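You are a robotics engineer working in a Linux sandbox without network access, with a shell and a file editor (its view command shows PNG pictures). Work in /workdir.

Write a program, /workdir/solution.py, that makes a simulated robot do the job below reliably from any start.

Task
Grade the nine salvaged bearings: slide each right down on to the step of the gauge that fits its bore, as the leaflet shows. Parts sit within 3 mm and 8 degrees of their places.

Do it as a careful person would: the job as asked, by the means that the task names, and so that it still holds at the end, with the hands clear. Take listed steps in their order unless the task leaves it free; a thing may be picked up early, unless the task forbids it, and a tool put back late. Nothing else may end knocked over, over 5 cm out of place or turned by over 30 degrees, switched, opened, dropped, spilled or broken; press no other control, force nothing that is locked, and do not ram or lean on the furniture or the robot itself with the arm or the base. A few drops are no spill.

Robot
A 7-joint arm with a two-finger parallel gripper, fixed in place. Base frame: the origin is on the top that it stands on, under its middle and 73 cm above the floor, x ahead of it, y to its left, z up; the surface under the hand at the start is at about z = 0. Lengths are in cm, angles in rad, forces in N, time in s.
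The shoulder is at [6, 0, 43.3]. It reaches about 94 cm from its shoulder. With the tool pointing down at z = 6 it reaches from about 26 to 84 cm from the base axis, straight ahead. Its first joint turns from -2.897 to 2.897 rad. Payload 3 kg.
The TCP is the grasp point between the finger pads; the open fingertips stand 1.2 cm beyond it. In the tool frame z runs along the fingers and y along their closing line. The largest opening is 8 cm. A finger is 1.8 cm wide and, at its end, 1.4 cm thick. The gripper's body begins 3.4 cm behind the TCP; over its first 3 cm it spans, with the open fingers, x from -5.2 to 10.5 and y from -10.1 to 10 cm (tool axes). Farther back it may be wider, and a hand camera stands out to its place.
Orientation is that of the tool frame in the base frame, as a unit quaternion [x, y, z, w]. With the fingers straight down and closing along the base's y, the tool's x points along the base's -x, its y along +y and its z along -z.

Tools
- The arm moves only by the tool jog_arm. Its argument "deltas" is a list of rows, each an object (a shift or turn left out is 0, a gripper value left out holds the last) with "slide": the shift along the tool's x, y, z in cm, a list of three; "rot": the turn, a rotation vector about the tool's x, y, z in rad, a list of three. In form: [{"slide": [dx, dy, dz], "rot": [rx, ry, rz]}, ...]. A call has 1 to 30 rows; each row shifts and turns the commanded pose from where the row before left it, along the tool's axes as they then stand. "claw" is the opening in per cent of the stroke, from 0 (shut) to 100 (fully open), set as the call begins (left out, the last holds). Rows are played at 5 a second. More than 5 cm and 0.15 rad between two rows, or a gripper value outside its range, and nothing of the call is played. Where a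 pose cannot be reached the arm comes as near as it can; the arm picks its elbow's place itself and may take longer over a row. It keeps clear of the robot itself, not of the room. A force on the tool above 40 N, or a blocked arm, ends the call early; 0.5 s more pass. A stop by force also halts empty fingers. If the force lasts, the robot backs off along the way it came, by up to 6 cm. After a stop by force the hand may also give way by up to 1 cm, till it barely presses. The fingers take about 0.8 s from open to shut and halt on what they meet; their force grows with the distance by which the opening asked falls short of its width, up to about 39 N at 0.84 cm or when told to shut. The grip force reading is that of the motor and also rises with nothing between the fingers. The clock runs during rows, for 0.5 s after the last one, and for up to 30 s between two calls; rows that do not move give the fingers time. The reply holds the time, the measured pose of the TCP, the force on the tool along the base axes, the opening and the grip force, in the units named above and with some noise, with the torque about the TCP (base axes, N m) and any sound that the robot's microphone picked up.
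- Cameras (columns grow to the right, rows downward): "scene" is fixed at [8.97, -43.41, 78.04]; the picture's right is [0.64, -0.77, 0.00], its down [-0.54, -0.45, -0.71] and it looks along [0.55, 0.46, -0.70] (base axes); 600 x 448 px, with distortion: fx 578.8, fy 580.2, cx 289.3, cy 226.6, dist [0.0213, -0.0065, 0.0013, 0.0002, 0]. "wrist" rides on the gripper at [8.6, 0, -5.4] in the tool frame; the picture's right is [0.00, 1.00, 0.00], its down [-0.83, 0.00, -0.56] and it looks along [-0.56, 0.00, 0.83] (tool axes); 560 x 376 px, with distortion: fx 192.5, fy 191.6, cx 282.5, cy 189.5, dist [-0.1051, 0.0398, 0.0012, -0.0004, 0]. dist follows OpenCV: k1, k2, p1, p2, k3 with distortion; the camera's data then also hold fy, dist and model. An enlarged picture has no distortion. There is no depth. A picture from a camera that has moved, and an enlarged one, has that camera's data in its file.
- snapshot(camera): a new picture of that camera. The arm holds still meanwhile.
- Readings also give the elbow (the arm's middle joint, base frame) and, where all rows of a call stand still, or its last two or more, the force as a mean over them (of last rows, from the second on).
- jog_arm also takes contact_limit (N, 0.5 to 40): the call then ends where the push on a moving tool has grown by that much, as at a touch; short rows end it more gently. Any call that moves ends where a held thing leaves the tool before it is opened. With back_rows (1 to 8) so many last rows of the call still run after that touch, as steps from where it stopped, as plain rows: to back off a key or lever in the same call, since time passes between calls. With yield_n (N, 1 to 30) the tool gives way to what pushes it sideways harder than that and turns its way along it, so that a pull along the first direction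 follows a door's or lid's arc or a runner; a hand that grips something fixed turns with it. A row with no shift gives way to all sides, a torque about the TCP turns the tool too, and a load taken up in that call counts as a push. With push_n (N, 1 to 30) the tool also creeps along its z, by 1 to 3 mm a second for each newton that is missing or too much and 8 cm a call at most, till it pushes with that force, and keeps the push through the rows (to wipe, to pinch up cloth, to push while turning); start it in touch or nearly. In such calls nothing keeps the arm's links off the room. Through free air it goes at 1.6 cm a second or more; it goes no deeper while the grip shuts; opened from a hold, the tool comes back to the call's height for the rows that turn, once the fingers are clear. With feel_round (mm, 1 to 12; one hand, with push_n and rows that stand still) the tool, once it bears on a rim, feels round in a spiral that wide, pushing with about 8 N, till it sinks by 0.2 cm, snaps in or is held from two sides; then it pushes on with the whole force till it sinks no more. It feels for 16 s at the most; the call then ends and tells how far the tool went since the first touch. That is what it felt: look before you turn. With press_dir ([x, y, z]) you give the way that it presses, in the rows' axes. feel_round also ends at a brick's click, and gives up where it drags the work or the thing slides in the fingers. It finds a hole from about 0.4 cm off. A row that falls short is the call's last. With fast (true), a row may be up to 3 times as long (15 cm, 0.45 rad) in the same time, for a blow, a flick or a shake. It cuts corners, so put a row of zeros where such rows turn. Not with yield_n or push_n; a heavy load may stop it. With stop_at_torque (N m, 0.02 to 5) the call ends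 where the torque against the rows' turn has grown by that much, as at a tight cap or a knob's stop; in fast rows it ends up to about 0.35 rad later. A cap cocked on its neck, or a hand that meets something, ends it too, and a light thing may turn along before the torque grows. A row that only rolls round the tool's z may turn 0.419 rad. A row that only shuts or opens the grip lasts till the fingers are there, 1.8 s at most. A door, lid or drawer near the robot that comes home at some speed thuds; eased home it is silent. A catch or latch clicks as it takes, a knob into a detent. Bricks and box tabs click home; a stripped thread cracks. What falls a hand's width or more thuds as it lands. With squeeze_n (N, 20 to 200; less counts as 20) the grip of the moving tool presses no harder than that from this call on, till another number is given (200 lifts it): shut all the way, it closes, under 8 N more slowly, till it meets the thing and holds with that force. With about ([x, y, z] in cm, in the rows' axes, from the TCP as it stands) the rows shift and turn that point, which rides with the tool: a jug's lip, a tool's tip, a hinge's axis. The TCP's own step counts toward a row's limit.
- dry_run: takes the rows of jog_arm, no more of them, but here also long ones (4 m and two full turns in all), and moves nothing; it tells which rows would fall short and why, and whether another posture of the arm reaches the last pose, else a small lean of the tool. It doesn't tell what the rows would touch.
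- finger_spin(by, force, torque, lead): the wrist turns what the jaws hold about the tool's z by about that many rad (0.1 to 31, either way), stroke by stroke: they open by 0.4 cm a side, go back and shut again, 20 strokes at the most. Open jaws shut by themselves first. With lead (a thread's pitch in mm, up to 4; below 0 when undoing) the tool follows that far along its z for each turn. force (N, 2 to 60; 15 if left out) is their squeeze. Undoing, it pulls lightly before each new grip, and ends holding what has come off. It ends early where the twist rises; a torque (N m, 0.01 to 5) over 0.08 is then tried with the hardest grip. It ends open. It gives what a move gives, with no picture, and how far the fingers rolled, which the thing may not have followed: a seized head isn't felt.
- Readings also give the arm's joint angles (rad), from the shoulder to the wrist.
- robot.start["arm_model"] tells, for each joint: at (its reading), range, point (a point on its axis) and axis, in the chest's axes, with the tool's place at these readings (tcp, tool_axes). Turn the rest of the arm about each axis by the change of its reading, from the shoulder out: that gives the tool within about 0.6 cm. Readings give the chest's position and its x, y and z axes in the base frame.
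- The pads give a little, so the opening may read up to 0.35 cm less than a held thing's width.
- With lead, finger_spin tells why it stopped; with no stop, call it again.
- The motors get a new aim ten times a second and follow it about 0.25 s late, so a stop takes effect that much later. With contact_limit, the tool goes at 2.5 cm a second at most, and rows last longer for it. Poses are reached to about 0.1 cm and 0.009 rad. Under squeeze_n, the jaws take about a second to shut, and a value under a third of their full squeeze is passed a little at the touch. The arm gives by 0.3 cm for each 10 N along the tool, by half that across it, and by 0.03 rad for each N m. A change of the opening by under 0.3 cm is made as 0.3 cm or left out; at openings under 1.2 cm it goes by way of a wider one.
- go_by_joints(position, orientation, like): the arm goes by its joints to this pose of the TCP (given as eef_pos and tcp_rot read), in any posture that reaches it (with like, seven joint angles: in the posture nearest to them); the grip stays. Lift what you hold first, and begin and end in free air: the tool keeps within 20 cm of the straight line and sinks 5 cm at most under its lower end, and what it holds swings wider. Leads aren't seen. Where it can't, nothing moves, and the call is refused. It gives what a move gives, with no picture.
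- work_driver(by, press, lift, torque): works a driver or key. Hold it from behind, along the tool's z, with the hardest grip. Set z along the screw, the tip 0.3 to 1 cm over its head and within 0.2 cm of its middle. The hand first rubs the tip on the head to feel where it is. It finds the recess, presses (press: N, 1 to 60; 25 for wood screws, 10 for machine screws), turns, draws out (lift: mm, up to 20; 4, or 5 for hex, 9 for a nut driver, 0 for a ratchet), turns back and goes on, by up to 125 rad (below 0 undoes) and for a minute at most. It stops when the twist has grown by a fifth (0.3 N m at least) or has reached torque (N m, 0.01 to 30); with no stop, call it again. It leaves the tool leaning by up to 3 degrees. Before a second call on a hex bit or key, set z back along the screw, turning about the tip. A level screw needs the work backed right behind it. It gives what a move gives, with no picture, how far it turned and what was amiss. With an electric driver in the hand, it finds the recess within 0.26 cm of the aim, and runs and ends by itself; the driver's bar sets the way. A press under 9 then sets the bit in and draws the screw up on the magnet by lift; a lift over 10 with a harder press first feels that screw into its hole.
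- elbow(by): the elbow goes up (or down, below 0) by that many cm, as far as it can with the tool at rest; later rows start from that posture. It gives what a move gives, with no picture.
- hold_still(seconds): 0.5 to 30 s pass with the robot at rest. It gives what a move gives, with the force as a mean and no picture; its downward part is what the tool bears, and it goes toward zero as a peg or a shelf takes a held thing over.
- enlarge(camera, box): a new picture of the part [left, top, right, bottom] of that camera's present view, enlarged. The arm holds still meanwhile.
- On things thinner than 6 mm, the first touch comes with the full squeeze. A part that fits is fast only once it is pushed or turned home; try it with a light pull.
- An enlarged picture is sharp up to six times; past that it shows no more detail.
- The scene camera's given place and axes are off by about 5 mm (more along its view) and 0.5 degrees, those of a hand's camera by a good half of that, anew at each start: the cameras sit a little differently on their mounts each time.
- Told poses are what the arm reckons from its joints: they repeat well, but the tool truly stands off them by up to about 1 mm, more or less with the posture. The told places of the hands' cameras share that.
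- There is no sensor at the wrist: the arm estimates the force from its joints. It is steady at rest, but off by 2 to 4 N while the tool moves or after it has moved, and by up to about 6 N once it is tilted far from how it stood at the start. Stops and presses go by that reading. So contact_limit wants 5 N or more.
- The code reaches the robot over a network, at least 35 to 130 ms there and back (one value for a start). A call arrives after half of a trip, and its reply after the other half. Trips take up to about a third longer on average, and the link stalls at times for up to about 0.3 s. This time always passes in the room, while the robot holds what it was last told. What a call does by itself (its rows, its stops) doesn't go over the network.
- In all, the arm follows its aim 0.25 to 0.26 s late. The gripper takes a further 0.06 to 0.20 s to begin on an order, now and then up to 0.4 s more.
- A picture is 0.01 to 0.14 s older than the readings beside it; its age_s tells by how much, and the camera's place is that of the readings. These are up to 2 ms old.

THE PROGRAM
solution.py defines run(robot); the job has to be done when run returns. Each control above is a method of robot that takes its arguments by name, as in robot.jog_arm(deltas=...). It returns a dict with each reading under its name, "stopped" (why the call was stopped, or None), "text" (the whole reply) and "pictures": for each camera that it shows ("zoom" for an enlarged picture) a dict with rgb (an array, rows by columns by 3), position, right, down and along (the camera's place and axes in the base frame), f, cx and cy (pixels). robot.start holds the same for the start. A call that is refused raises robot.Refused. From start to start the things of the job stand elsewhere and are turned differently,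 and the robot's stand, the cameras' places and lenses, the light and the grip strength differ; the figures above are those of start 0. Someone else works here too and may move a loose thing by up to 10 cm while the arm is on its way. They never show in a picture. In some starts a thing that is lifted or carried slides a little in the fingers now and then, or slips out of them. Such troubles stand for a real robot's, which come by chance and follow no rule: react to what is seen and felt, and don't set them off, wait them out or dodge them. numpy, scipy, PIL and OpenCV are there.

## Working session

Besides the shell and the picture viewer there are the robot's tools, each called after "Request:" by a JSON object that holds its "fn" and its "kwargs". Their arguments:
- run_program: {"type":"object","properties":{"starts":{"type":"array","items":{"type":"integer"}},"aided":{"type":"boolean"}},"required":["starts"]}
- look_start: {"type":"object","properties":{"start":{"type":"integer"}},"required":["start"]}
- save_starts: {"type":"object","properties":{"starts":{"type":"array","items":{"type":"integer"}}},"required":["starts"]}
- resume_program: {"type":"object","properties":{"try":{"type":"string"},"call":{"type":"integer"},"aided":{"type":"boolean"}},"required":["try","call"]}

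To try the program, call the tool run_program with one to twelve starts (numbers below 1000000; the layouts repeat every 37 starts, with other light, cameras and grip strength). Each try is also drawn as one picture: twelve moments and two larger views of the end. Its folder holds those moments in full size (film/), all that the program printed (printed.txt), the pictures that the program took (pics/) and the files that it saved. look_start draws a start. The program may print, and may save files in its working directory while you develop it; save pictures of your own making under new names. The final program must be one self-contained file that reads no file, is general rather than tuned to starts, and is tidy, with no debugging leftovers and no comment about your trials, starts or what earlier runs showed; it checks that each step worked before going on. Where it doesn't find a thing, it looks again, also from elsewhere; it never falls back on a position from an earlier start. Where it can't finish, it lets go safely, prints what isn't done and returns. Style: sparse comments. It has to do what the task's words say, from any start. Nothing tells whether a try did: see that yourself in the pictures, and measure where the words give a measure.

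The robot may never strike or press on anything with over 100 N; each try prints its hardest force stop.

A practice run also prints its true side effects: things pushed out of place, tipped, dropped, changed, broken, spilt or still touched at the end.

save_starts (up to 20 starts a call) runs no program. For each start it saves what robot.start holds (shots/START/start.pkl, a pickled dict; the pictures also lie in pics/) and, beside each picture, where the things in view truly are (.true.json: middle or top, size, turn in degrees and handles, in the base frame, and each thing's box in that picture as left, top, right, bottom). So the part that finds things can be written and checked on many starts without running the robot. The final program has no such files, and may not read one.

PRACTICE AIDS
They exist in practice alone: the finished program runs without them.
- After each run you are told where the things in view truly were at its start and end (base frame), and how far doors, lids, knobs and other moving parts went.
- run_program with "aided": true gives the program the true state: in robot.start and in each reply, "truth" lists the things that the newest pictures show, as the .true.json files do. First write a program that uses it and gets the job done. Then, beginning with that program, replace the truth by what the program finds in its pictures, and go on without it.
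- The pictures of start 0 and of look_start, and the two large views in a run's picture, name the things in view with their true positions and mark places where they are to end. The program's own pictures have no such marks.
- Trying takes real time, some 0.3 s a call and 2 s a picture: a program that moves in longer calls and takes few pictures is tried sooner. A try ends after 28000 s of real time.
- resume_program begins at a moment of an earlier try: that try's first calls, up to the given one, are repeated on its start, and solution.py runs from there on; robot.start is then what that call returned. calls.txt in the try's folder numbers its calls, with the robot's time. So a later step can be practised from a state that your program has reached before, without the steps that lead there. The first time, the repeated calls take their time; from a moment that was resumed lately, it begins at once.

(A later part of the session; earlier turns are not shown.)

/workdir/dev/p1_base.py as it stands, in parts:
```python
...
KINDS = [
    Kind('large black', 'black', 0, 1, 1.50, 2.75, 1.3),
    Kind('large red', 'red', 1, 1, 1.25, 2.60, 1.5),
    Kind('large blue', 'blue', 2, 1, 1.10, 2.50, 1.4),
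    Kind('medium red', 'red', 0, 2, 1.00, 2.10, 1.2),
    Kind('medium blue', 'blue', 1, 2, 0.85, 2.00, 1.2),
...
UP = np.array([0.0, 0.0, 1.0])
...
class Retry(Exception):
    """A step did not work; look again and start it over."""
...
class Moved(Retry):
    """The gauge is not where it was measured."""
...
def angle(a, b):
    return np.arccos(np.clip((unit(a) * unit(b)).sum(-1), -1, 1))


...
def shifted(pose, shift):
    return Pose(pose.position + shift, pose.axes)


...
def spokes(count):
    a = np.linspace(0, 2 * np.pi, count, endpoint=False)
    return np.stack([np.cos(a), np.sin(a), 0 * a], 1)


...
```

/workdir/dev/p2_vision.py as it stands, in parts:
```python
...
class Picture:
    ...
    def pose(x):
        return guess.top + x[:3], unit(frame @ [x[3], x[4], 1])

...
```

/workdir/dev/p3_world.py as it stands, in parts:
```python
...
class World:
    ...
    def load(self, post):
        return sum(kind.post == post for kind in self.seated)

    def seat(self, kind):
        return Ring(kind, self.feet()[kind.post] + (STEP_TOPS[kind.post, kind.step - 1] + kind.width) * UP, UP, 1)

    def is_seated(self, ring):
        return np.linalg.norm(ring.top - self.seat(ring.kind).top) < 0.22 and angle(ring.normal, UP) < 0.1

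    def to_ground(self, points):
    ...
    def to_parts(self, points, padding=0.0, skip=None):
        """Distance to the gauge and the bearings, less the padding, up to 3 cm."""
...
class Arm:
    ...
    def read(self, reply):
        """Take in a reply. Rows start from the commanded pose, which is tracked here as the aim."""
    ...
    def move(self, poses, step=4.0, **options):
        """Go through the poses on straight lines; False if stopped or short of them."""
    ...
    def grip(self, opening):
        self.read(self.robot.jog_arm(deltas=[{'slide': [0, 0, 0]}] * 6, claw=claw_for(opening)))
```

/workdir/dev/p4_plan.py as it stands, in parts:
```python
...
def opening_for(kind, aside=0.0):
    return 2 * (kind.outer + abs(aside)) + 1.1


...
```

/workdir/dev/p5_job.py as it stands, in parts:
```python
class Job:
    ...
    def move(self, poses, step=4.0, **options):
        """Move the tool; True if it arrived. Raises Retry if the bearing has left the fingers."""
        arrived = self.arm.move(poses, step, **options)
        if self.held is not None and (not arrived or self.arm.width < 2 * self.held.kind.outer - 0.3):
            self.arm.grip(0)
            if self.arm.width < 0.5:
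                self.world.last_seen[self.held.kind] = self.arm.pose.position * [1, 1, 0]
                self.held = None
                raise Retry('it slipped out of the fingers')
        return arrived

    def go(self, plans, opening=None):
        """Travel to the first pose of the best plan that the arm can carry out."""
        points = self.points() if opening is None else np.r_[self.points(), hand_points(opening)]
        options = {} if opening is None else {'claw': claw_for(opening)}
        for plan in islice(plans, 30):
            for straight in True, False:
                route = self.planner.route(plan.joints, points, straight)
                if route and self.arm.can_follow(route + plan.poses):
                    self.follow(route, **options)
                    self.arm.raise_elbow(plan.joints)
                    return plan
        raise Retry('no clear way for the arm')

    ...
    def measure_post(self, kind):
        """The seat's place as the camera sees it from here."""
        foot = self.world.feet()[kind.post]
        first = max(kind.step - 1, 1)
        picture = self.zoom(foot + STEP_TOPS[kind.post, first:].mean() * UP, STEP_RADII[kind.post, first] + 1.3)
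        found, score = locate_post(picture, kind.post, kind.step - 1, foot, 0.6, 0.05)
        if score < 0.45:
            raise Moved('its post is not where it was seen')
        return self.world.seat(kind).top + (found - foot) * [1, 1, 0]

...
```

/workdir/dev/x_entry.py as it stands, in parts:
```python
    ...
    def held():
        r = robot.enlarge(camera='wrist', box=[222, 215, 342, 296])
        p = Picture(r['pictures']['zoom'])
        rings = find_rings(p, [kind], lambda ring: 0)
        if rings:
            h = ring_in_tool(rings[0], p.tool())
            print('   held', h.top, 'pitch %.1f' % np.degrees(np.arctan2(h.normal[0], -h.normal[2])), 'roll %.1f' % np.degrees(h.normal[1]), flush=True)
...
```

```bash
cd /workdir/dev; cat build.sh; cat mont.py; cat brief.sh; ls; cat debug*.py 2>/dev/null | head -120
```

```text
#!/bin/bash
cd /workdir/dev
python3 - "$@" <<'P'
import sys
parts=[open(f).read().strip('\n') for f in ('p1_base.py','p2_vision.py','p3_world.py','p4_plan.py','p5_job.py')]
s='\n\n\n'.join(parts)+'\n'
if 'debug' in sys.argv: s+=open('debug.py').read()
for a in sys.argv[1:]:
    if a.endswith('.py'): s+=open(a).read()
open('../solution.py','w').write(s); compile(s,'solution.py','exec'); print(s.count('\n'),'lines')
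P
import sys,cv2,numpy as np
def mont(files,out,cols=3,w=600,h=448):
    ims=[]
    for f in files:
        i=cv2.imread(f) if isinstance(f,str) else f
        s=min(w/i.shape[1],h/i.shape[0]); i=cv2.resize(i,None,fx=s,fy=s,interpolation=cv2.INTER_AREA if s<1 else cv2.INTER_CUBIC)
        c=np.zeros((h,w,3),np.uint8); c[:i.shape[0],:i.shape[1]]=i[:h,:w]
        if isinstance(f,str): cv2.putText(c,f.split('/')[-1][:-4],(3,14),0,0.45,(0,255,0),1)
        ims.append(c)
    while len(ims)%cols: ims.append(np.zeros((h,w,3),np.uint8))
    cv2.imwrite(out,np.vstack([np.hstack(ims[i:i+cols]) for i in range(0,len(ims),cols)]))
if __name__=='__main__':
    cols,w,h=map(int,sys.argv[2].split(','))
    mont(sys.argv[3:],sys.argv[1],cols,w,h)
#!/bin/bash
for d in /workdir/runs/$1*; do echo "#### $d"; grep -v EXTRA $d/printed.txt | grep -E "STOP|DRY|calibrate|bearing:|=====|Stopped|seated|Error|find_plate|find_leaflet|find_board|NOTE" | sed 's/jog_arm stopped in //; s/: the force on the tool changed by as much as was asked; the commanded po[s]*//; s/array//g' | cut -c1-170; done
base.py
brief.sh
build.sh
debug.py
far.txt
fit2.py
fit3.py
fitmodel.py
kin.py
kinds.txt
kinds2.txt
m.png
m005.npy
mont.py
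p1_base.py
p2_vision.py
p3_world.py
p4_plan.py
p5_job.py
pa.txt
pb.txt
plotlay.py
probe.py
rl.py
sa.txt
sb.txt
solution_clean_042.py
solution_clean_053.py
t_alike.py
t_cast.py
t_coarse.py
t_col.py
t_col2.py
t_far.py
t_far2.py
t_foot.py
t_kinds.py
t_leaf.py
t_leaf2.py
t_leaf3.py
t_map.py
t_mc.py
t_mc2.py
t_mc3.py
t_odds.py
t_plan.py
t_put.py
t_radii.py
t_reach.py
t_scores.py
t_tip.py
t_unroll.py
t_view.py
t_wall.py
t_why.py
util.py
x_drop.py
x_drop2.py
x_entry.py
x_foot.py
x_lost.py
x_moved.py


import pickle, time, traceback
np.set_printoptions(precision=2, suppress=True, linewidth=200)
LOG = []
LIMIT = 3000
T0 = time.time()
TRUTH = {}
NPIC = [0]
def _wrap(owner, name, show):
    f = getattr(owner, name) if not isinstance(owner, dict) else owner[name]
    def g(*a, **k):
        t = time.process_time()
        r = f(*a, **k)
        try:
            m = show(r, *a, **k)
            if m is not None: print('  [%4.0f %.1f] %s:' % (time.time() - T0, time.process_time() - t, name), m, flush=True)
        except Exception: traceback.print_exc()
        return r
    if isinstance(owner, dict): owner[name] = g
    else: setattr(owner, name, g)
def _err(ring):
    t = TRUTH.get(ring.kind.name + ' bearing')
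    c = ring.top - ring.kind.width / 2 * ring.normal
    s = '%s %.2f c %s tilt %.1f' % (ring.kind.name, ring.score, c, np.degrees(angle(ring.normal, UP)))
    return s if t is None else s + ' ERR %s/%s' % (c - t['centre'], t['tilt'])
def _perr(p, name):
    t = TRUTH.get(name)
    if p is None: return None
    return np.r_[p[:2], np.degrees(p[2])] if t is None else ('ERR', np.r_[p[:2] - t['centre'][:2], (np.degrees(p[2]) - t['yaw'] + 180) % 360 - 180])
class Spy:
    def __init__(s, robot):
        s.r = robot; s.start = dict(robot.start); s.Refused = robot.Refused
        if 'wrist' not in (s.start.get('pictures') or {}):
            s.start['pictures'] = {c: robot.snapshot(camera=c)['pictures'][c] for c in ('scene', 'wrist')}
        if 'arm_model' not in s.start: s.start['arm_model'] = pickle.load(open('/workdir/shots/145/start.pkl', 'rb'))['arm_model']
        for t in robot.start.get('truth') or []: TRUTH[t['name']] = t
    def __getattr__(s, n):
        def f(**k):
            if time.time() - T0 > LIMIT: raise KeyError('watchdog')
            r = getattr(s.r, n)(**k)
            for t in r.get('truth') or []: TRUTH[t['name']] = t
            if r.get('pictures'): NPIC[0] += 1; next(iter(r['pictures'].values()))['n'] = NPIC[0]
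            if r.get('stopped'): print('    STOP', n, r['stopped'][:90], r.get('eef_pos'), r.get('force'), r.get('width'))
            if 'would fall short' in r: print('    DRY', r['would fall short'])
            extra = [k for k in r if k not in s.start and k not in ('truth', 'would fall short', 'mean force') and not k.startswith('joints') and r[k] != '']
            if extra: print('    EXTRA', {k: r[k] for k in extra})
            return r
        return f
G = globals()
_n = lambda p: '#%s' % p.data.get('n')
_wrap(G, 'find_plate', lambda r, p: (_n(p), _perr(r[0], 'bearing gauge'), round(float(r[1]), 2)))
_wrap(G, 'find_leaflet', lambda r, *a: (_perr(r[0], 'leaflet'), round(float(r[1]), 2)))
_wrap(G, 'find_board', lambda r, *a: (_perr(r[0], 'bearing board'), round(float(r[1]), 2)))
def _lp(r, p, post, load, foot, *a):
    LOG.append(('post', p.data.get('n'), p.position, p.axes, post, foot, a, r)); return '%s post %d shift %s score %.2f' % (_n(p), post, r[0] - foot, r[1])
_wrap(G, 'locate_post', _lp)
_wrap(G, 'calibrate', lambda r, *a: (r[0][:3], 1000 * r[0][3:], _perr(r[1], 'bearing gauge'), 10 * r[2]))
def _fr(r, p, kinds, pl):
    best = {}
    for x in r: best.setdefault(x.kind, x)
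    LOG.append(('rings', p.data.get('n'), p.position, p.axes, [k.name for k in kinds], pl.__name__, [(x.kind.name, x.top, x.normal, x.score) for x in r], dict(TRUTH)))
    return _n(p) + ' ' + pl.__name__ + ''.join('\n        ' + _err(x) for x in best.values())
_wrap(G, 'find_rings', _fr)
_wrap(Job, 'go', lambda r, j, *a: 'cost %.1f opt %s at %s q %s plan-q %s' % (r.cost, np.degrees(r.option), j.arm.pose.position, j.arm.joints, j.arm.joints - r.joints))
_wrap(Job, 'measure_held', lambda r, j: 'top %s pitch %.1f roll %.1f w %.2f' % (j.held.top, np.degrees(np.arctan2(j.held.normal[0], -j.held.normal[2])), np.degrees(j.held.normal[1]), j.arm.width))
_wrap(Job, 'grade', lambda r, j, k: '======== %s %s %s' % (k.name, k in j.world.seated, TRUTH.get(k.name + ' bearing', {}).get('centre')))
_run = run
def run(robot):
    try: _run(Spy(robot))
    except Exception: traceback.print_exc(file=__import__('sys').stdout)
    for _ in range(28): print(' ' * 100)
    pickle.dump(LOG, open('log.pkl', 'wb'))
```

```bash
cd /workdir/runs/055_start178/pics; python3 /workdir/dev/mont.py /workdir/dev/m.png 4,400,269 098_zoom.png 105_zoom.png 109_zoom.png 111_zoom.png 113_zoom.png 116_zoom.png 119_zoom.png 123_zoom.png 129_zoom.png 133_zoom.png 140_zoom.png 143_zoom.png 145_zoom.png 151_zoom.png 154_zoom.png 159_zoom.png
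```

```text
(no output)
```

View /workdir/dev/m.png

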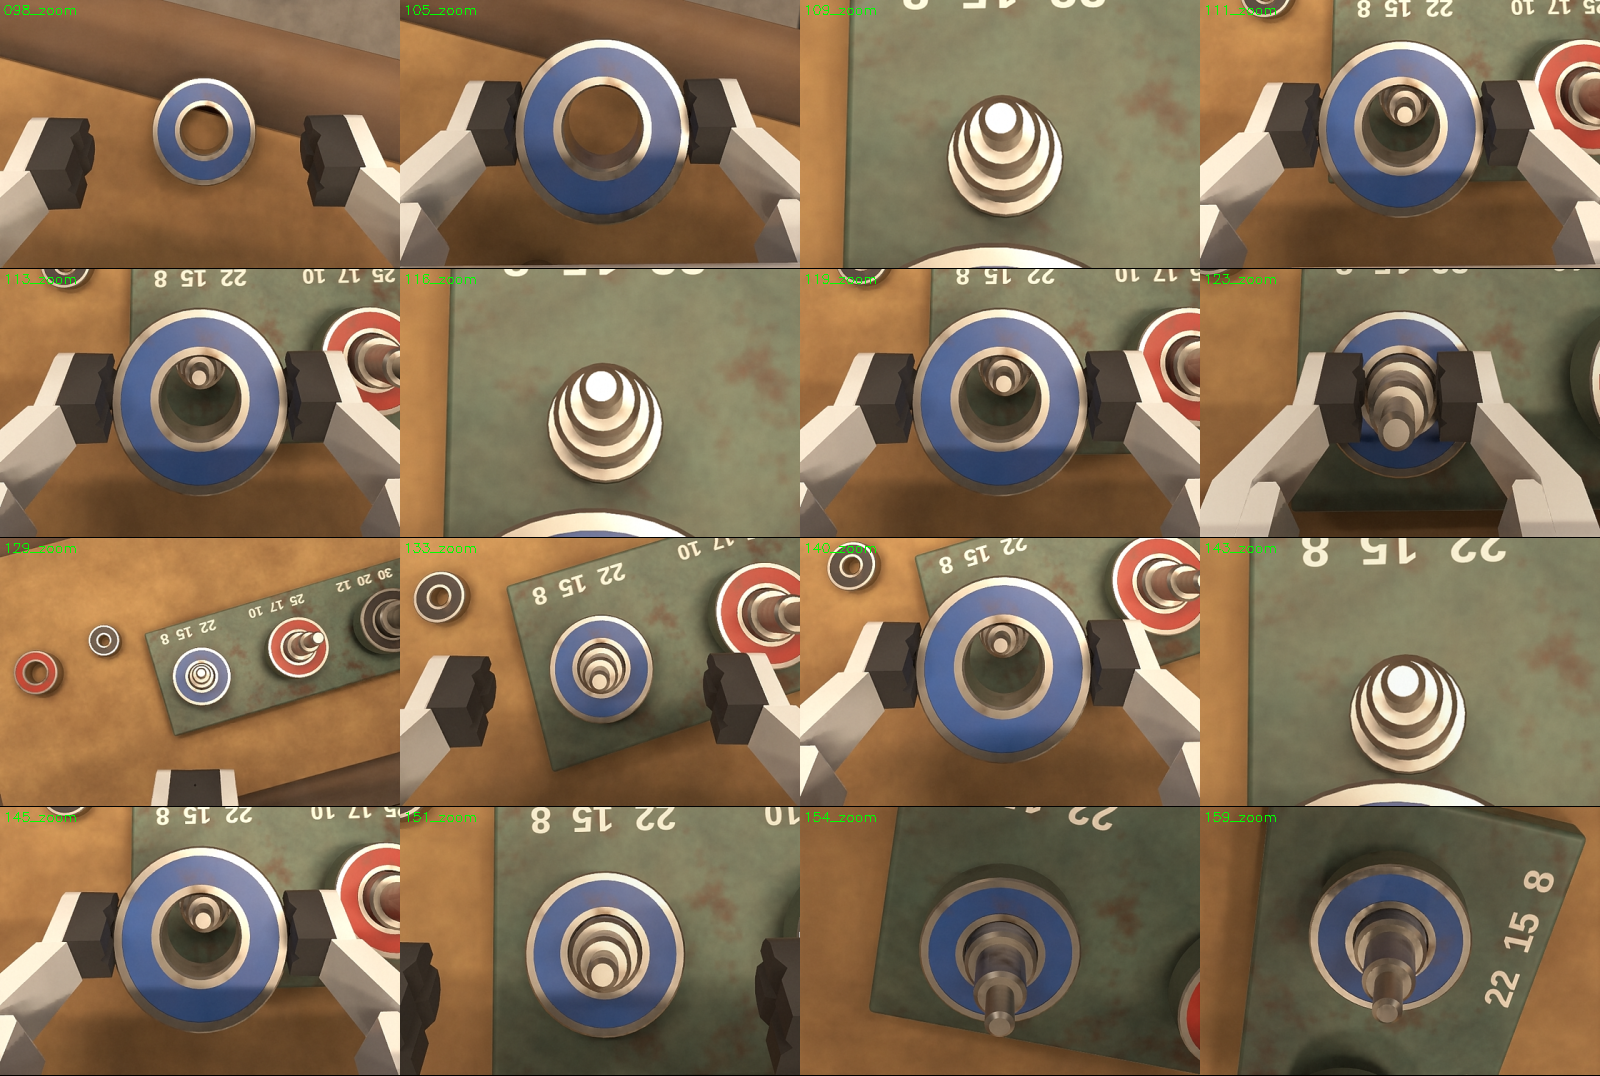

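```bash
cd /workdir/runs; python3 - <<'P'
import glob,re,pickle,numpy as np
sh=[]
for f in sorted(glob.glob('*/log.pkl')):
    try: L=pickle.load(open(f,'rb'))
    except Exception as e: continue
    for e in L:
        if e[0]=='post' and e[6]==(0.6,0.05):
            sh.append((np.linalg.norm((e[7][0]-e[5])[:2]),e[7][1],f))
a=np.array([s[:2] for s in sh]); print(len(a)); print(np.percentile(a[:,0],[50,90,99,100]), np.percentile(a[:,1],[0,1,10,50]))
for s in sorted(sh,reverse=True)[:25]: print(s)
P
cd /workdir/dev; cat x_drop.py x_drop2.py x_moved.py
```

```text
LIMIT = 5000
_slide = Job.slide_on
_dropped = set()
def slide_on(self, kind):
    rng = np.random.default_rng(int(abs(self.world.gauge[0]) * 1e5) + KINDS.index(kind))
    if kind in _dropped or rng.random() > (0.35 if kind.step == 1 else 0.85):
        return _slide(self, kind)
    _dropped.add(kind)
    self.measure_held()
    self.go(self.planner.seatings(self.held))
    self.move([shifted(self.arm.aim, 1.5 * UP)])
    here = ring_in_base(self.held, self.arm.aim).top
    spot = placed(self.world.gauge, [np.clip(POST_PLACES[kind.post, 0] + rng.uniform(-7, 7), -10, 10), rng.uniform(-2, 3), here[2]])
    self.move([shifted(self.arm.aim, spot - here)] * 2)
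    d = rng.choice([0, 1.5]) * spokes(8)[rng.integers(8)]
    self.arm.move([shifted(self.arm.aim, i * d) for i in (1, 2, 3)], claw=claw_for(opening_for(kind)))
    self.robot.hold_still(seconds=1.5)
    self.world.last_seen[kind] = self.arm.pose.position * [1, 1, 0]
    self.held = None
    raise Retry('NOTE dropped at %s' % local(self.world.gauge, spot))
Job.slide_on = slide_on
_pick = Job.pick
def pick(self, kind):
    r = self.world.loose[kind]
    if kind in _dropped: print('   NOTE pick', kind.name, 'local', local(self.world.gauge, middle_of(r)), 'tilt %.0f' % np.degrees(angle(r.normal, UP)), 'score %.2f' % r.score)
    return _pick(self, kind)
Job.pick = pick

LIMIT = 5000
_slide = Job.slide_on
_dropped = set()
def slide_on(self, kind):
    rng = np.random.default_rng(int(abs(self.world.gauge[0]) * 1e5) + KINDS.index(kind))
    if kind in _dropped or rng.random() > 0.6:
        return _slide(self, kind)
    _dropped.add(kind)
    self.measure_held()
    self.go(self.planner.seatings(self.held))
    self.move([shifted(self.arm.aim, 1.5 * UP)])
    here = ring_in_base(self.held, self.arm.aim).top
    post = kind.post if rng.random() < 0.4 else rng.integers(3); off = rng.uniform(0, kind.bore + 0.3) * spokes(36)[rng.integers(36)]
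    spot = self.world.feet()[post] + off + (here[2] - rng.uniform(0, 2)) * UP
    self.move([shifted(self.arm.aim, (spot - here) * [1, 1, 0])] + [shifted(self.arm.aim, spot - here)] * 2)
    d = 0 * UP
    self.arm.move([shifted(self.arm.aim, i * d) for i in (1, 2, 3)], claw=claw_for(opening_for(kind)))
    self.robot.hold_still(seconds=1.5)
    self.world.last_seen[kind] = self.arm.pose.position * [1, 1, 0]
    self.held = None
    raise Retry('NOTE dropped at %s' % local(self.world.gauge, spot))
Job.slide_on = slide_on
_pick = Job.pick
def pick(self, kind):
    r = self.world.loose[kind]
    if kind in _dropped: print('   NOTE pick', kind.name, 'local', local(self.world.gauge, middle_of(r)), 'tilt %.0f' % np.degrees(angle(r.normal, UP)), 'score %.2f' % r.score)
    return _pick(self, kind)
Job.pick = pick

_mp = Job.measure_post
_moved = set()
def measure_post(self, kind):
    pick = KINDS[[2, 4, 6, 8, 7][int(abs(self.world.gauge[2]) * 1e4) % 5]] if not _moved else None
    if kind == pick:
        _moved.add(kind)
        raise Moved('NOTE injected Moved')
    return _mp(self, kind)
Job.measure_post = measure_postTraceback (most recent call last):
  File "<stdin>", line 7, in <module>
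KeyError: 0
```

```bash
cd /workdir/runs; python3 - <<'P'
import glob,re,pickle,numpy as np
sh=[]
for f in sorted(glob.glob('*/log.pkl')):
    try: L=pickle.load(open(f,'rb'))
    except Exception as e: continue
    for e in L:
        if isinstance(e,tuple) and len(e)==8 and isinstance(e[0],str) and e[0]=='post' and len(e[6])==2 and e[6][1]<0.1:
            sh.append((round(float(np.linalg.norm((e[7][0]-e[5])[:2])),3),round(float(e[7][1]),2),f))
a=np.array([s[:2] for s in sh]); print(len(a)); print(np.percentile(a[:,0],[50,90,99,100]), np.percentile(a[:,1],[0,1,10,50]))
for s in sorted(sh,reverse=True)[:25]: print(s)
P
```

```text
375
[0.039   0.069   0.09052 0.102  ] [0.43   0.4474 0.484  0.82  ]
(0.102, 0.75, '041_start2144/log.pkl')
(0.1, 0.9, '020_start54/log.pkl')
(0.093, 0.81, '041_start2119/log.pkl')
(0.092, 0.86, '020_start54/log.pkl')
(0.09, 0.83, '052_start2001/log.pkl')
(0.089, 0.88, '020_start45/log.pkl')
(0.089, 0.77, '052_start2001/log.pkl')
(0.088, 0.84, '041_start2119/log.pkl')
(0.088, 0.72, '041_start114/log.pkl')
(0.087, 0.84, '022_start50/log.pkl')
(0.086, 0.87, '052_start2001/log.pkl')
(0.085, 0.87, '020_start41/log.pkl')
(0.085, 0.67, '022_start52/log.pkl')
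(0.084, 0.8, '020_start48/log.pkl')
(0.082, 0.83, '020_start39/log.pkl')
(0.082, 0.75, '022_start52/log.pkl')
(0.081, 0.85, '041_start2119/log.pkl')
(0.08, 0.84, '020_start45/log.pkl')
(0.08, 0.82, '046_start145/log.pkl')
(0.08, 0.8, '041_start2144/log.pkl')
(0.079, 0.88, '022_start50/log.pkl')
(0.079, 0.82, '041_start2119/log.pkl')
(0.076, 0.85, '041_start2119/log.pkl')
(0.076, 0.84, '052_start2001/log.pkl')
(0.076, 0.83, '022_start59/log.pkl')
```

```bash
cd /workdir/runs; python3 - <<'P'
import glob,re,pickle,numpy as np,collections
by=collections.defaultdict(list)
for f in sorted(glob.glob('*/log.pkl')):
    try: L=pickle.load(open(f,'rb'))
    except Exception as e: continue
    for e in L:
        if isinstance(e,tuple) and len(e)==8 and isinstance(e[0],str) and e[0]=='post' and len(e[6])==2 and e[6][1]<0.1:
            by[f[:3]].append(float(e[7][1]))
for k,v in by.items(): print(k,len(v),np.round(np.percentile(v,[0,10,50]),2))
P
grep -l "post is not where" */printed.txt
```

```text
020 91 [0.69 0.76 0.84]
022 103 [0.43 0.46 0.75]
023 13 [0.74 0.78 0.85]
024 27 [0.74 0.79 0.83]
041 90 [0.54 0.71 0.8 ]
046 9 [0.73 0.78 0.83]
048 6 [0.82 0.82 0.83]
052 36 [0.57 0.72 0.8 ]
019_start73/printed.txt
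022_start56/printed.txt
```

```bash
cd /workdir; cp -r dev dev_bak7; cd dev; python3 - <<'P'
import re
p='p5_job.py'; s=open(p).read()
old=s[s.index("        arrived = self.arm.move(poses, step, **options)\n"):s.index("    def go(self, plans")]
new='''        arm, held = self.arm, self.held
        arrived = arm.move(poses, step, **options)
        if held is not None and (not arrived or arm.width < 2 * held.kind.outer - 0.3):
            arm.grip(0)
            empty = arm.width < 0.5
            # Fingers that have lost the bearing may have shut on the post.
            if arm.width < 2 * held.kind.outer - 0.6 and self.world.to_parts(arm.pose.position[None])[0] < 1.2:
                arm.grip(opening_for(held.kind))
                empty = True
            if empty:
                self.world.last_seen[held.kind] = arm.pose.position * [1, 1, 0]
                self.held = None
                raise Retry('it slipped out of the fingers')
        return arrived

'''
s=s.replace(old,new)
s=s.replace("""        if score < 0.45:
            raise Moved(""","""        if score < 0.45 or np.linalg.norm(found - foot) > 0.25:
            raise Moved(""")
open(p,'w').write(s)
p='p3_world.py'; s=open(p).read()
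old="""        return np.linalg.norm(ring.top - self.seat(ring.kind).top) < 0.22 and angle(ring.normal, UP) < 0.1
"""
new="""        miss = ring.top - self.seat(ring.kind).top
        return abs(miss[2]) < 0.2 and np.linalg.norm(miss) < 0.7 and angle(ring.normal, UP) < 0.1
"""
assert old in s
s=s.replace(old,new); open(p,'w').write(s)
P
cd /workdir/runs; python3 - <<'P'
import glob,re,pickle,numpy as np,collections
sh=[]
for f in sorted(glob.glob('0[45]*/log.pkl')):
    try: L=pickle.load(open(f,'rb'))
    except Exception as e: continue
    for e in L:
        if isinstance(e,tuple) and len(e)==8 and isinstance(e[0],str) and e[0]=='post' and len(e[6])==2 and e[6][1]<0.1:
            sh.append(e[7][0]-e[5])
sh=np.array(sh); print(np.percentile(np.linalg.norm(sh,axis=1),[50,90,100]), np.percentile(abs(sh[:,2]),[50,90,100]))
P
```

```text
[0.04717688 0.07948311 0.10428926] [0.02338906 0.03991361 0.05459073]
```

```bash
cd /workdir/dev && ./build.sh && awk 'length>120' ../solution.py
```

```text
1404 lines
```

Request:
{"fn": "run_program", "kwargs": {"starts": [178]}}

```text
start 178: the program ran to its end; ended at 477 s after 252 calls; force stops 0; side effects: none; picture: runs/056_start178/film.png
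truly, at the start (base frame, cm): large black bearing middle [52.2, 66.5, 1.9], turned 142.0 degrees; medium red bearing middle [59.1, 63.1, 1.8], turned -145.0 degrees; small blue bearing middle [31.1, 26.3, 1.7], turned -38.0 degrees; large red bearing middle [22.6, 29.7, 2.0], turned 45.0 degrees; medium blue bearing middle [16.7, 41.4, 1.8], turned -165.0 degrees; small black bearing middle [55.1, 57.3, 1.7], turned 107.0 degrees; large blue bearing middle [61.9, 49.4, 1.9], turned 161.0 degrees; medium black bearing middle [13.6, 30.3, 1.2], turned -15.0 degrees; small red bearing middle [27.4, 35.1, 1.6], turned 99.0 degrees; bearing gauge middle [39.9, 49.2, 5.3], turned 45.0 degrees; bearing board middle [41.0, 48.1, 0.6], turned 45.0 degrees
truly, at the end (base frame, cm): large black bearing middle [33.6, 43.5, 4.3], turned 21.0 degrees; medium red bearing middle [33.6, 43.5, 6.2], turned 49.0 degrees; small blue bearing middle [33.6, 43.5, 8.0], turned -22.0 degrees; large red bearing middle [39.6, 49.5, 4.4], turned 86.0 degrees; medium blue bearing middle [39.6, 49.5, 6.4], turned -91.0 degrees; small black bearing middle [39.6, 49.5, 8.2], turned -62.0 degrees; large blue bearing middle [45.6, 55.5, 4.3], turned 146.0 degrees; medium black bearing middle [45.6, 55.5, 6.3], turned -86.0 degrees; small red bearing middle [45.6, 55.5, 7.9], turned 143.0 degrees; bearing gauge middle [39.9, 49.2, 5.3], turned 45.0 degrees; bearing board middle [41.0, 48.1, 0.6], turned 45.0 degrees; leaflet middle [12.0, 60.4, 13.3], turned 53.0 degrees
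small black bearing: it slipped out of the fingers
small black bearing: it slipped out of the fingers
All nine bearings are seated.
```

```bash
cd /workdir/dev && cat > x_post.py <<'E'

LIMIT = 5000
_slide = Job.slide_on
_done = set()
_amove = Arm.move
_state = {}
def amove(self, poses, step=4.0, **options):
    job = _state.get('job')
    if job is not None and job.held is not None and step == 0.12 and job.held.kind not in _done:
        kind = job.held.kind
        _done.add(kind)
        rng = np.random.default_rng(int(abs(job.world.gauge[0]) * 1e5) + KINDS.index(kind))
        u = rng.random()
        if u < 0.5:
            self.grip(opening_for(kind))
            if rng.random() < 0.5: _amove(self, [shifted(self.aim, 0.5 * UP)])
            self.grip(0)
            print('   NOTE let fall', kind.name, 'width', self.width)
            return False
        if u < 0.72:
            r = _amove(self, poses, step, **options)
            d = rng.uniform(0.5, 0.9) * spokes(8)[rng.integers(8)]
            _amove(self, [shifted(self.aim, d)] * 2, 0.1)
            print('   NOTE dragged', kind.name, d)
            return r
    return _amove(self, poses, step, **options)
Arm.move = amove
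def slide_on(self, kind):
    _state['job'] = self
    return _slide(self, kind)
Job.slide_on = slide_on
E
./build.sh debug x_post.py
```

```text
1508 lines
```

Request:
{"fn": "run_program", "kwargs": {"starts": [178,2001,2119,2144], "aided": true}}

```text
start 178: the program ran to its end; ended at 525 s after 269 calls; force stops 1, the hardest at 40 N; side effects: none; picture: runs/057_start178/film.png
truly, at the start (base frame, cm): large black bearing middle [52.2, 66.5, 1.9], turned 142.0 degrees; medium red bearing middle [59.1, 63.1, 1.8], turned -145.0 degrees; small blue bearing middle [31.1, 26.3, 1.7], turned -38.0 degrees; large red bearing middle [22.6, 29.7, 2.0], turned 45.0 degrees; medium blue bearing middle [16.7, 41.4, 1.8], turned -165.0 degrees; small black bearing middle [55.1, 57.3, 1.7], turned 107.0 degrees; large blue bearing middle [61.9, 49.4, 1.9], turned 161.0 degrees; medium black bearing middle [13.6, 30.3, 1.2], turned -15.0 degrees; small red bearing middle [27.4, 35.1, 1.6], turned 99.0 degrees; bearing gauge middle [39.9, 49.2, 5.3], turned 45.0 degrees; bearing board middle [41.0, 48.1, 0.6], turned 45.0 degrees
truly, at the end (base frame, cm): large black bearing middle [33.6, 43.6, 4.3], turned 26.0 degrees; medium red bearing middle [33.6, 43.6, 6.2], turned 44.0 degrees; small blue bearing middle [33.6, 43.6, 8.0], turned -23.0 degrees; large red bearing middle [39.6, 49.6, 4.4], turned 90.0 degrees; medium blue bearing middle [39.6, 49.6, 6.4], turned -108.0 degrees; small black bearing middle [39.6, 49.6, 8.2], turned -63.0 degrees; large blue bearing middle [45.6, 55.6, 4.3], turned 120.0 degrees; medium black bearing middle [45.6, 55.6, 6.3], turned -73.0 degrees; small red bearing middle [45.6, 55.6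, 7.9], turned 143.0 degrees; bearing gauge middle [40.0, 49.2, 5.3], turned 45.0 degrees; bearing board middle [41.0, 48.1, 0.6], turned 45.0 degrees; leaflet middle [12.0, 60.4, 13.3], turned 53.0 degrees

start 2001: the program ran to its end; ended at 604 s after 309 calls; force stops 0; side effects: none; picture: runs/057_start2001/film.png
truly, at the start (base frame, cm): large black bearing middle [43.3, 63.0, 1.9], turned -87.0 degrees; medium red bearing middle [54.4, 61.5, 1.8], turned 174.0 degrees; small blue bearing middle [22.5, 20.8, 1.7], turned -98.0 degrees; large red bearing middle [15.6, 22.6, 2.0], turned 45.0 degrees; medium blue bearing middle [18.0, 33.9, 1.8], turned 54.0 degrees; small black bearing middle [47.6, 50.2, 1.7], turned 137.0 degrees; large blue bearing middle [57.1, 44.9, 1.9], turned 112.0 degrees; medium black bearing middle [6.8, 24.4, 1.5], turned -19.0 degrees; small red bearing middle [21.9, 28.3, 1.6], turned 45.0 degrees; bearing gauge middle [32.9, 42.1, 5.3], turned 45.0 degrees; bearing board middle [33.9, 41.0, 0.6], turned 45.0 degrees
truly, at the end (base frame, cm): large black bearing middle [26.4, 36.4, 4.3], turned 93.0 degrees; medium red bearing middle [26.4, 36.5, 6.2], turned 139.0 degrees; small blue bearing middle [26.4, 36.5, 8.0], turned -95.0 degrees; large red bearing middle [32.4, 42.5, 4.4], turned -26.0 degrees; medium blue bearing middle [32.4, 42.5, 6.4], turned 53.0 degrees; small black bearing middle [32.4, 42.5, 8.2], turned 152.0 degrees; large blue bearing middle [38.4, 48.5, 4.3], turned -178.0 degrees; medium black bearing middle [38.4, 48.5, 6.3], turned -20.0 degrees; small red bearing middle [38.5, 48.4, 7.9], turned 0.0 degrees; bearing gauge middle [32.8, 42.1, 5.3], turned 45.0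 degrees; bearing board middle [33.9, 41.0, 0.6], turned 45.0 degrees; leaflet middle [12.6, 62.5, 13.3], turned 55.0 degrees

start 2119: the program ran to its end; ended at 536 s after 303 calls; force stops 0; side effects: none; picture: runs/057_start2119/film.png
truly, at the start (base frame, cm): large black bearing middle [81.4, 13.8, 1.9], turned 89.0 degrees; medium red bearing middle [85.5, 1.7, 1.8], turned -116.0 degrees; small blue bearing middle [38.2, -5.5, 1.7], turned -123.0 degrees; large red bearing middle [24.5, 11.2, 0.8], turned 174.0 degrees; medium blue bearing middle [39.5, 13.5, 1.8], turned 0.0 degrees; small black bearing middle [75.4, -0.7, 1.7], turned -147.0 degrees; large blue bearing middle [79.7, -8.4, 1.9], turned 107.0 degrees; medium black bearing middle [32.3, 15.9, 1.8], turned 118.0 degrees; small red bearing middle [33.8, 2.1, 1.6], turned -56.0 degrees; bearing gauge middle [58.0, 6.5, 5.3], turned 0.0 degrees; bearing board middle [58.0, 5.0, 0.6], turned 0.0 degrees; leaflet middle [60.5, 36.8, 13.3], turned 14.0 degrees
truly, at the end (base frame, cm): large black bearing middle [49.5, 7.0, 4.3], turned 60.0 degrees; medium red bearing middle [49.5, 7.0, 6.2], turned 79.0 degrees; small blue bearing middle [49.5, 7.0, 8.0], turned -92.0 degrees; large red bearing middle [58.0, 7.0, 4.4], turned -138.0 degrees; medium blue bearing middle [58.0, 7.0, 6.4], turned 23.0 degrees; small black bearing middle [58.0, 7.0, 8.2], turned -70.0 degrees; large blue bearing middle [66.5, 7.0, 4.3], turned 170.0 degrees; medium black bearing middle [66.5, 7.0, 6.3], turned 96.0 degrees; small red bearing middle [66.5, 7.0, 7.9], turned -41.0 degrees; bearing gauge middle [58.0, 6.5, 5.3], turned 0.0 degrees; bearing board middle [58.0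, 5.0, 0.6], turned 0.0 degrees; leaflet middle [60.5, 36.8, 13.3], turned 14.0 degrees

start 2144: the program ran to its end; ended at 490 s after 267 calls; force stops 0; side effects: none; picture: runs/057_start2144/film.png
truly, at the start (base frame, cm): large black bearing middle [64.3, 41.5, 1.9], turned 128.0 degrees; medium red bearing middle [74.2, 38.5, 1.4], turned -15.0 degrees; small blue bearing middle [47.8, -4.8, 1.7], turned -29.0 degrees; large red bearing middle [34.0, -5.4, 2.0], turned -18.0 degrees; medium blue bearing middle [35.0, 6.0, 1.8], turned -135.0 degrees; small black bearing middle [64.1, 31.3, 1.7], turned 46.0 degrees; large blue bearing middle [73.3, 22.0, 1.9], turned 173.0 degrees; medium black bearing middle [27.6, 7.3, 1.8], turned -93.0 degrees; small red bearing middle [41.1, 5.0, 1.6], turned -102.0 degrees; bearing gauge middle [50.6, 17.3, 5.3], turned 45.0 degrees; bearing board middle [51.6, 16.3, 0.6], turned 45.0 degrees; leaflet middle [32.9, 41.2, 13.3], turned 55.0 degrees
truly, at the end (base frame, cm): large black bearing middle [44.2, 11.8, 4.3], turned 143.0 degrees; medium red bearing middle [44.2, 11.8, 6.2], turned 157.0 degrees; small blue bearing middle [44.2, 11.7, 8.0], turned -25.0 degrees; large red bearing middle [50.2, 17.8, 4.4], turned -49.0 degrees; medium blue bearing middle [50.2, 17.7, 6.4], turned -98.0 degrees; small black bearing middle [50.2, 17.8, 8.2], turned 46.0 degrees; large blue bearing middle [56.2, 23.8, 4.3], turned -82.0 degrees; medium black bearing middle [56.2, 23.8, 6.3], turned -78.0 degrees; small red bearing middle [56.2, 23.8, 7.9], turned 64.0 degrees; bearing gauge middle [50.5, 17.4, 5.3], turned 45.0 degrees; bearing board middle [51.6, 16.3, 0.6], turned 45.0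 degrees; leaflet middle [32.9, 41.2, 13.3], turned 55.0 degrees
```

```bash
cd /workdir/dev && ./build.sh && ./brief.sh 057 | grep -v -E "find_|calibrate"
```

```text
1404 lines
#### /workdir/runs/057_start178
   NOTE let fall large black width 1.94
large black bearing: it slipped out of the fingers
  [ 215 18.5] grade: ======== large black True [33.6, 43.5, 4.3]
   NOTE let fall large red width 1.65
large red bearing: it slipped out of the fingers
  [ 287 14.1] grade: ======== large red True [39.6, 49.5, 4.4]
    STOP row 1: the force on the tool passed its limit at 40 N (the readings are from af [45.29, 55.06, 8.19] [1.2, 1.9, 2.7] 3.16
   NOTE let fall large blue width 3.16
large blue bearing: it slipped out of the fingers
  [ 456 27.8] grade: ======== large blue True [45.7, 55.6, 4.3]
   NOTE let fall medium red width 1.13
medium red bearing: it slipped out of the fingers
  [ 542 10.9] grade: ======== medium red True [33.6, 43.5, 6.2]
   NOTE dragged medium blue [-0.6  0.6  0. ]
  [ 621 10.5] grade: ======== medium blue True [39.6, 49.6, 6.4]
   NOTE dragged medium black [0.   0.58 0.  ]
  [ 687 8.2] grade: ======== medium black True [45.6, 55.6, 6.3]
   NOTE dragged small blue [0.   0.54 0.  ]
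  [ 752 6.9] grade: ======== small blue True [33.6, 43.6, 8.0]
   NOTE dragged small black [0.   0.89 0.  ]
  [ 825 8.7] grade: ======== small black True [39.6, 49.6, 8.2]
   NOTE let fall small red width 0.0
small red bearing: it slipped out of the fingers
  [ 879 8.2] grade: ======== small red True [45.6, 55.6, 7.9]
All nine bearings are seated.
#### /workdir/runs/057_start2001
  [ 200 14.3] grade: ======== large black True [26.5, 36.4, 4.3]
  [ 266 11.4] grade: ======== large red True [32.5, 42.4, 4.4]
   NOTE let fall large blue width 1.43
large blue bearing: it slipped out of the fingers
  [ 347 11.1] grade: ======== large blue True [38.5, 48.5, 4.3]
    STOP row 4: the held thing left the tool; the commanded pose is now the measured one [51.73, 59.32, 11.06] [1.5, 1.1, 0.8] 0.0
medium red bearing: it slipped out of the fingers
    STOP row 5: the held thing left the tool; the commanded pose is now the measured one [52.89, 60.57, 10.1] [0.0, 0.2, 0.0] 0.56
medium red bearing: it slipped out of the fingers
medium red bearing: the fingers did not close on it
   NOTE let fall medium red width 2.1
medium red bearing: it slipped out of the fingers
  [ 594 36.8] grade: ======== medium red True [26.4, 36.5, 6.2]
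   NOTE dragged medium blue [-0.52  0.    0.  ]
  [ 653 8.9] grade: ======== medium blue True [32.4, 42.5, 6.4]
medium black bearing: it has to be laid flat first
   NOTE let fall medium black width 0.76
medium black bearing: it slipped out of the fingers
  [ 829 53.4] grade: ======== medium black True [38.4, 48.5, 6.3]
   NOTE let fall small blue width 0.0
small blue bearing: it slipped out of the fingers
  [ 881 8.7] grade: ======== small blue True [26.4, 36.5, 8.0]
  [ 927 6.6] grade: ======== small black True [32.4, 42.5, 8.2]
   NOTE let fall small red width 0.0
small red bearing: it slipped out of the fingers
  [ 975 8.5] grade: ======== small red True [38.5, 48.4, 7.9]
All nine bearings are seated.
#### /workdir/runs/057_start2119
   NOTE let fall large black width 1.96
large black bearing: it slipped out of the fingers
  [ 261 15.5] grade: ======== large black True [49.5, 7.0, 4.3]
   NOTE dragged large red [-0.87  0.    0.  ]
  [ 344 9.6] grade: ======== large red True [58.0, 7.0, 4.4]
   NOTE let fall large blue width 1.46
large blue bearing: it slipped out of the fingers
  [ 447 17.8] grade: ======== large blue True [66.5, 7.0, 4.3]
   NOTE let fall medium red width 1.14
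medium red bearing: it slipped out of the fingers
  [ 531 11.1] grade: ======== medium red True [49.5, 7.0, 6.2]
   NOTE let fall medium blue width 0.95
medium blue bearing: it slipped out of the fingers
  [ 602 11.7] grade: ======== medium blue True [58.0, 7.0, 6.4]
   NOTE dragged medium black [-0.5  0.   0. ]
  [ 659 7.6] grade: ======== medium black True [66.5, 7.0, 6.3]
  [ 712 6.8] grade: ======== small blue True [49.5, 7.0, 8.0]
   NOTE let fall small black width 0.0
small black bearing: it slipped out of the fingers
  [ 769 11.3] grade: ======== small black True [58.0, 7.0, 8.2]
   NOTE let fall small red width 0.0
small red bearing: it slipped out of the fingers
  [ 860 13.4] grade: ======== small red True [66.5, 7.0, 7.9]
All nine bearings are seated.
#### /workdir/runs/057_start2144
  [ 187 12.4] grade: ======== large black True [44.2, 11.7, 4.3]
   NOTE dragged large red [-0.58  0.58  0.  ]
  [ 248 7.9] grade: ======== large red True [50.2, 17.7, 4.4]
   NOTE dragged large blue [0.   0.57 0.  ]
  [ 318 7.7] grade: ======== large blue True [56.2, 23.7, 4.3]
  [ 392 7.0] grade: ======== medium red True [44.2, 11.7, 6.2]
   NOTE let fall medium blue width 2.12
medium blue bearing: it slipped out of the fingers
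    STOP row 19 [50.25, 17.71, 7.5] [-1.4, 0.7, -1.1] 3.94
  [ 544 20.8] grade: ======== medium blue True [50.2, 17.7, 6.4]
   NOTE let fall medium black width 0.75
medium black bearing: it slipped out of the fingers
  [ 611 9.7] grade: ======== medium black True [56.2, 23.8, 6.3]
   NOTE let fall small blue width 0.0
small blue bearing: it slipped out of the fingers
  [ 657 9.1] grade: ======== small blue True [44.2, 11.7, 8.0]
  [ 710 7.5] grade: ======== small black True [50.2, 17.8, 8.2]
    STOP row 4: the held thing left the tool; the commanded pose is now the measured one [40.99, 5.07, 10.66] [-0.2, 2.4, -2.4] 0.0
small red bearing: it slipped out of the fingers
   NOTE let fall small red width 0.0
small red bearing: it slipped out of the fingers
  [ 810 17.6] grade: ======== small red True [56.2, 23.8, 7.9]
All nine bearings are seated.
```

```bash
cd /workdir/dev && cat > x_shift.py <<'E'

LIMIT = 5000
_let = Job.let_go
_st = {}
def let_go(self):
    kind = self.held.kind
    _let(self)
    rng = _st.setdefault('rng', np.random.default_rng(int(abs(self.world.gauge[0]) * 1e5)))
    if kind not in _st and rng.random() < 0.35:
        _st[kind] = 1
        d = rng.uniform(0.2, 1.0) * spokes(8)[rng.integers(8)] + [0, 0, rng.uniform(-0.02, 0.02)]
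        self.world.gauge = self.world.gauge + d
        print('   NOTE shifted after', kind.name, d)
Job.let_go = let_go
E
./build.sh debug x_shift.py
```

```text
1491 lines
```

Request:
{"fn": "run_program", "kwargs": {"starts": [2079,2100,2153,2178], "aided": true}}

```text
start 2079: the program ran to its end; ended at 745 s after 405 calls; force stops 0; side effects: none; picture: runs/058_start2079/film.png
truly, at the start (base frame, cm): large black bearing middle [43.6, 67.0, 1.9], turned 90.0 degrees; medium red bearing middle [56.6, 62.9, 1.8], turned 45.0 degrees; small blue bearing middle [31.1, 25.5, 1.7], turned 45.0 degrees; large red bearing middle [22.8, 26.2, 2.0], turned 131.0 degrees; medium blue bearing middle [21.8, 36.3, 1.8], turned 96.0 degrees; small black bearing middle [53.7, 57.1, 1.7], turned -7.0 degrees; large blue bearing middle [54.9, 48.0, 1.9], turned 66.0 degrees; medium black bearing middle [2.7, 31.3, 0.6], turned -138.0 degrees; small red bearing middle [25.4, 31.8, 1.6], turned 45.0 degrees; leaflet middle [15.9, 65.7, 13.3], turned 49.0 degrees; bearing gauge middle [36.4, 45.6, 5.3], turned 45.0 degrees
truly, at the end (base frame, cm): large black bearing middle [30.0, 40.0, 4.3], turned -75.0 degrees; medium red bearing middle [30.0, 40.0, 6.2], turned -120.0 degrees; small blue bearing middle [30.0, 40.0, 8.0], turned 60.0 degrees; large red bearing middle [36.1, 46.0, 4.4], turned -154.0 degrees; medium blue bearing middle [36.0, 46.0, 6.4], turned 80.0 degrees; small black bearing middle [36.0, 46.0, 8.2], turned 98.0 degrees; large blue bearing middle [42.1, 52.0, 4.3], turned 108.0 degrees; medium black bearing middle [42.1, 52.0, 6.3], turned 161.0 degrees; small red bearing middle [42.1, 52.0, 7.9], turned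 -30.0 degrees; bearing gauge middle [36.4, 45.6, 5.3], turned 45.0 degrees; bearing board middle [37.5, 44.6, 0.6], turned 45.0 degrees; leaflet middle [15.9, 65.7, 13.3], turned 49.0 degrees

start 2100: the program ran to its end; ended at 587 s after 339 calls; force stops 0; side effects: none; picture: runs/058_start2100/film.png
truly, at the start (base frame, cm): large black bearing middle [82.0, 13.0, 1.9], turned 0.0 degrees; medium red bearing middle [89.8, 8.6, 1.8], turned 17.0 degrees; small blue bearing middle [47.2, -9.4, 1.7], turned 140.0 degrees; large red bearing middle [36.8, -0.4, 2.0], turned -10.0 degrees; medium blue bearing middle [39.4, 17.3, 1.8], turned -61.0 degrees; small black bearing middle [85.2, -1.7, 1.7], turned -89.0 degrees; large blue bearing middle [80.1, -8.9, 1.9], turned -125.0 degrees; medium black bearing middle [36.0, 11.2, 1.8], turned -105.0 degrees; small red bearing middle [47.6, 1.2, 1.6], turned 61.0 degrees; leaflet middle [55.3, 34.8, 13.3], turned -8.0 degrees; bearing gauge middle [63.0, 6.5, 5.3], turned 0.0 degrees; bearing board middle [63.0, 5.0, 0.6], turned 0.0 degrees
truly, at the end (base frame, cm): large black bearing middle [54.5, 7.0, 4.3], turned -90.0 degrees; medium red bearing middle [54.5, 7.0, 6.2], turned -152.0 degrees; small blue bearing middle [54.5, 7.0, 8.0], turned 170.0 degrees; large red bearing middle [63.0, 7.0, 4.4], turned 80.0 degrees; medium blue bearing middle [63.0, 7.0, 6.4], turned -91.0 degrees; small black bearing middle [63.0, 7.0, 8.2], turned 39.0 degrees; large blue bearing middle [71.5, 7.0, 4.3], turned -154.0 degrees; medium black bearing middle [71.5, 7.0, 6.3], turned -166.0 degrees; small red bearing middle [71.5, 7.0, 7.9], turned 73.0 degrees; bearing gauge middle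 [63.0, 6.5, 5.3], turned 0.0 degrees; bearing board middle [63.0, 5.0, 0.6], turned 0.0 degrees; leaflet middle [55.3, 34.8, 13.3], turned -8.0 degrees

start 2153: the program ran to its end; ended at 707 s after 376 calls; force stops 0; side effects: none; picture: runs/058_start2153/film.png
truly, at the start (base frame, cm): large black bearing middle [43.6, 67.0, 1.9], turned 90.0 degrees; medium red bearing middle [56.6, 62.9, 1.8], turned 45.0 degrees; small blue bearing middle [31.1, 25.5, 1.7], turned 45.0 degrees; large red bearing middle [22.8, 26.2, 2.0], turned 131.0 degrees; medium blue bearing middle [21.8, 36.3, 1.8], turned 96.0 degrees; small black bearing middle [53.7, 57.1, 1.7], turned -7.0 degrees; large blue bearing middle [54.9, 48.0, 1.9], turned 66.0 degrees; medium black bearing middle [2.7, 31.3, 0.6], turned -138.0 degrees; small red bearing middle [25.4, 31.8, 1.6], turned 45.0 degrees; bearing gauge middle [36.4, 45.6, 5.3], turned 45.0 degrees; bearing board middle [37.5, 44.6, 0.6], turned 45.0 degrees
truly, at the end (base frame, cm): large black bearing middle [30.1, 40.0, 4.3], turned -76.0 degrees; medium red bearing middle [30.1, 39.9, 6.2], turned -121.0 degrees; small blue bearing middle [30.0, 39.9, 8.0], turned 45.0 degrees; large red bearing middle [36.1, 46.0, 4.4], turned -124.0 degrees; medium blue bearing middle [36.0, 46.0, 6.4], turned -10.0 degrees; small black bearing middle [36.1, 46.0, 8.2], turned 98.0 degrees; large blue bearing middle [42.1, 52.0, 4.3], turned 108.0 degrees; medium black bearing middle [42.1, 52.0, 6.3], turned -168.0 degrees; small red bearing middle [42.1, 52.0, 7.9], turned 1.0 degrees; bearing gauge middle [36.4, 45.6, 5.3], turned 45.0 degrees; bearing board middle [37.5, 44.6, 0.6], turned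 45.0 degrees; leaflet middle [15.9, 65.7, 13.3], turned 49.0 degrees

start 2178: the program ran to its end; ended at 475 s after 251 calls; force stops 0; side effects: none; picture: runs/058_start2178/film.png
truly, at the start (base frame, cm): large black bearing middle [79.6, 14.6, 1.9], turned -164.0 degrees; medium red bearing middle [85.3, 5.4, 1.8], turned 101.0 degrees; small blue bearing middle [35.0, -8.7, 1.7], turned -93.0 degrees; large red bearing middle [30.8, -2.2, 2.0], turned 4.0 degrees; medium blue bearing middle [42.0, 16.1, 1.8], turned -94.0 degrees; small black bearing middle [78.9, 3.3, 1.7], turned -117.0 degrees; large blue bearing middle [73.3, -4.7, 1.9], turned -99.0 degrees; medium black bearing middle [24.3, 19.8, 0.6], turned 101.0 degrees; small red bearing middle [37.1, 8.0, 1.6], turned -122.0 degrees; bearing gauge middle [58.0, 6.5, 5.3], turned 0.0 degrees; bearing board middle [58.0, 5.0, 0.6], turned 0.0 degrees
truly, at the end (base frame, cm): large black bearing middle [49.5, 7.0, 4.3], turned 106.0 degrees; medium red bearing middle [49.5, 7.0, 6.2], turned -64.0 degrees; small blue bearing middle [49.5, 7.0, 8.0], turned -78.0 degrees; large red bearing middle [58.0, 7.0, 4.4], turned 95.0 degrees; medium blue bearing middle [58.0, 7.0, 6.4], turned -154.0 degrees; small black bearing middle [58.0, 7.0, 8.2], turned -28.0 degrees; large blue bearing middle [66.5, 7.0, 4.3], turned -69.0 degrees; medium black bearing middle [66.5, 7.0, 6.3], turned 147.0 degrees; small red bearing middle [66.5, 7.0, 7.9], turned -137.0 degrees; bearing gauge middle [58.0, 6.5, 5.3], turned 0.0 degrees; bearing board middle [58.0, 5.0, 0.6], turned 0.0 degrees; leaflet middle [45.0, 33.4, 13.3], turned 1.0 degrees
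```

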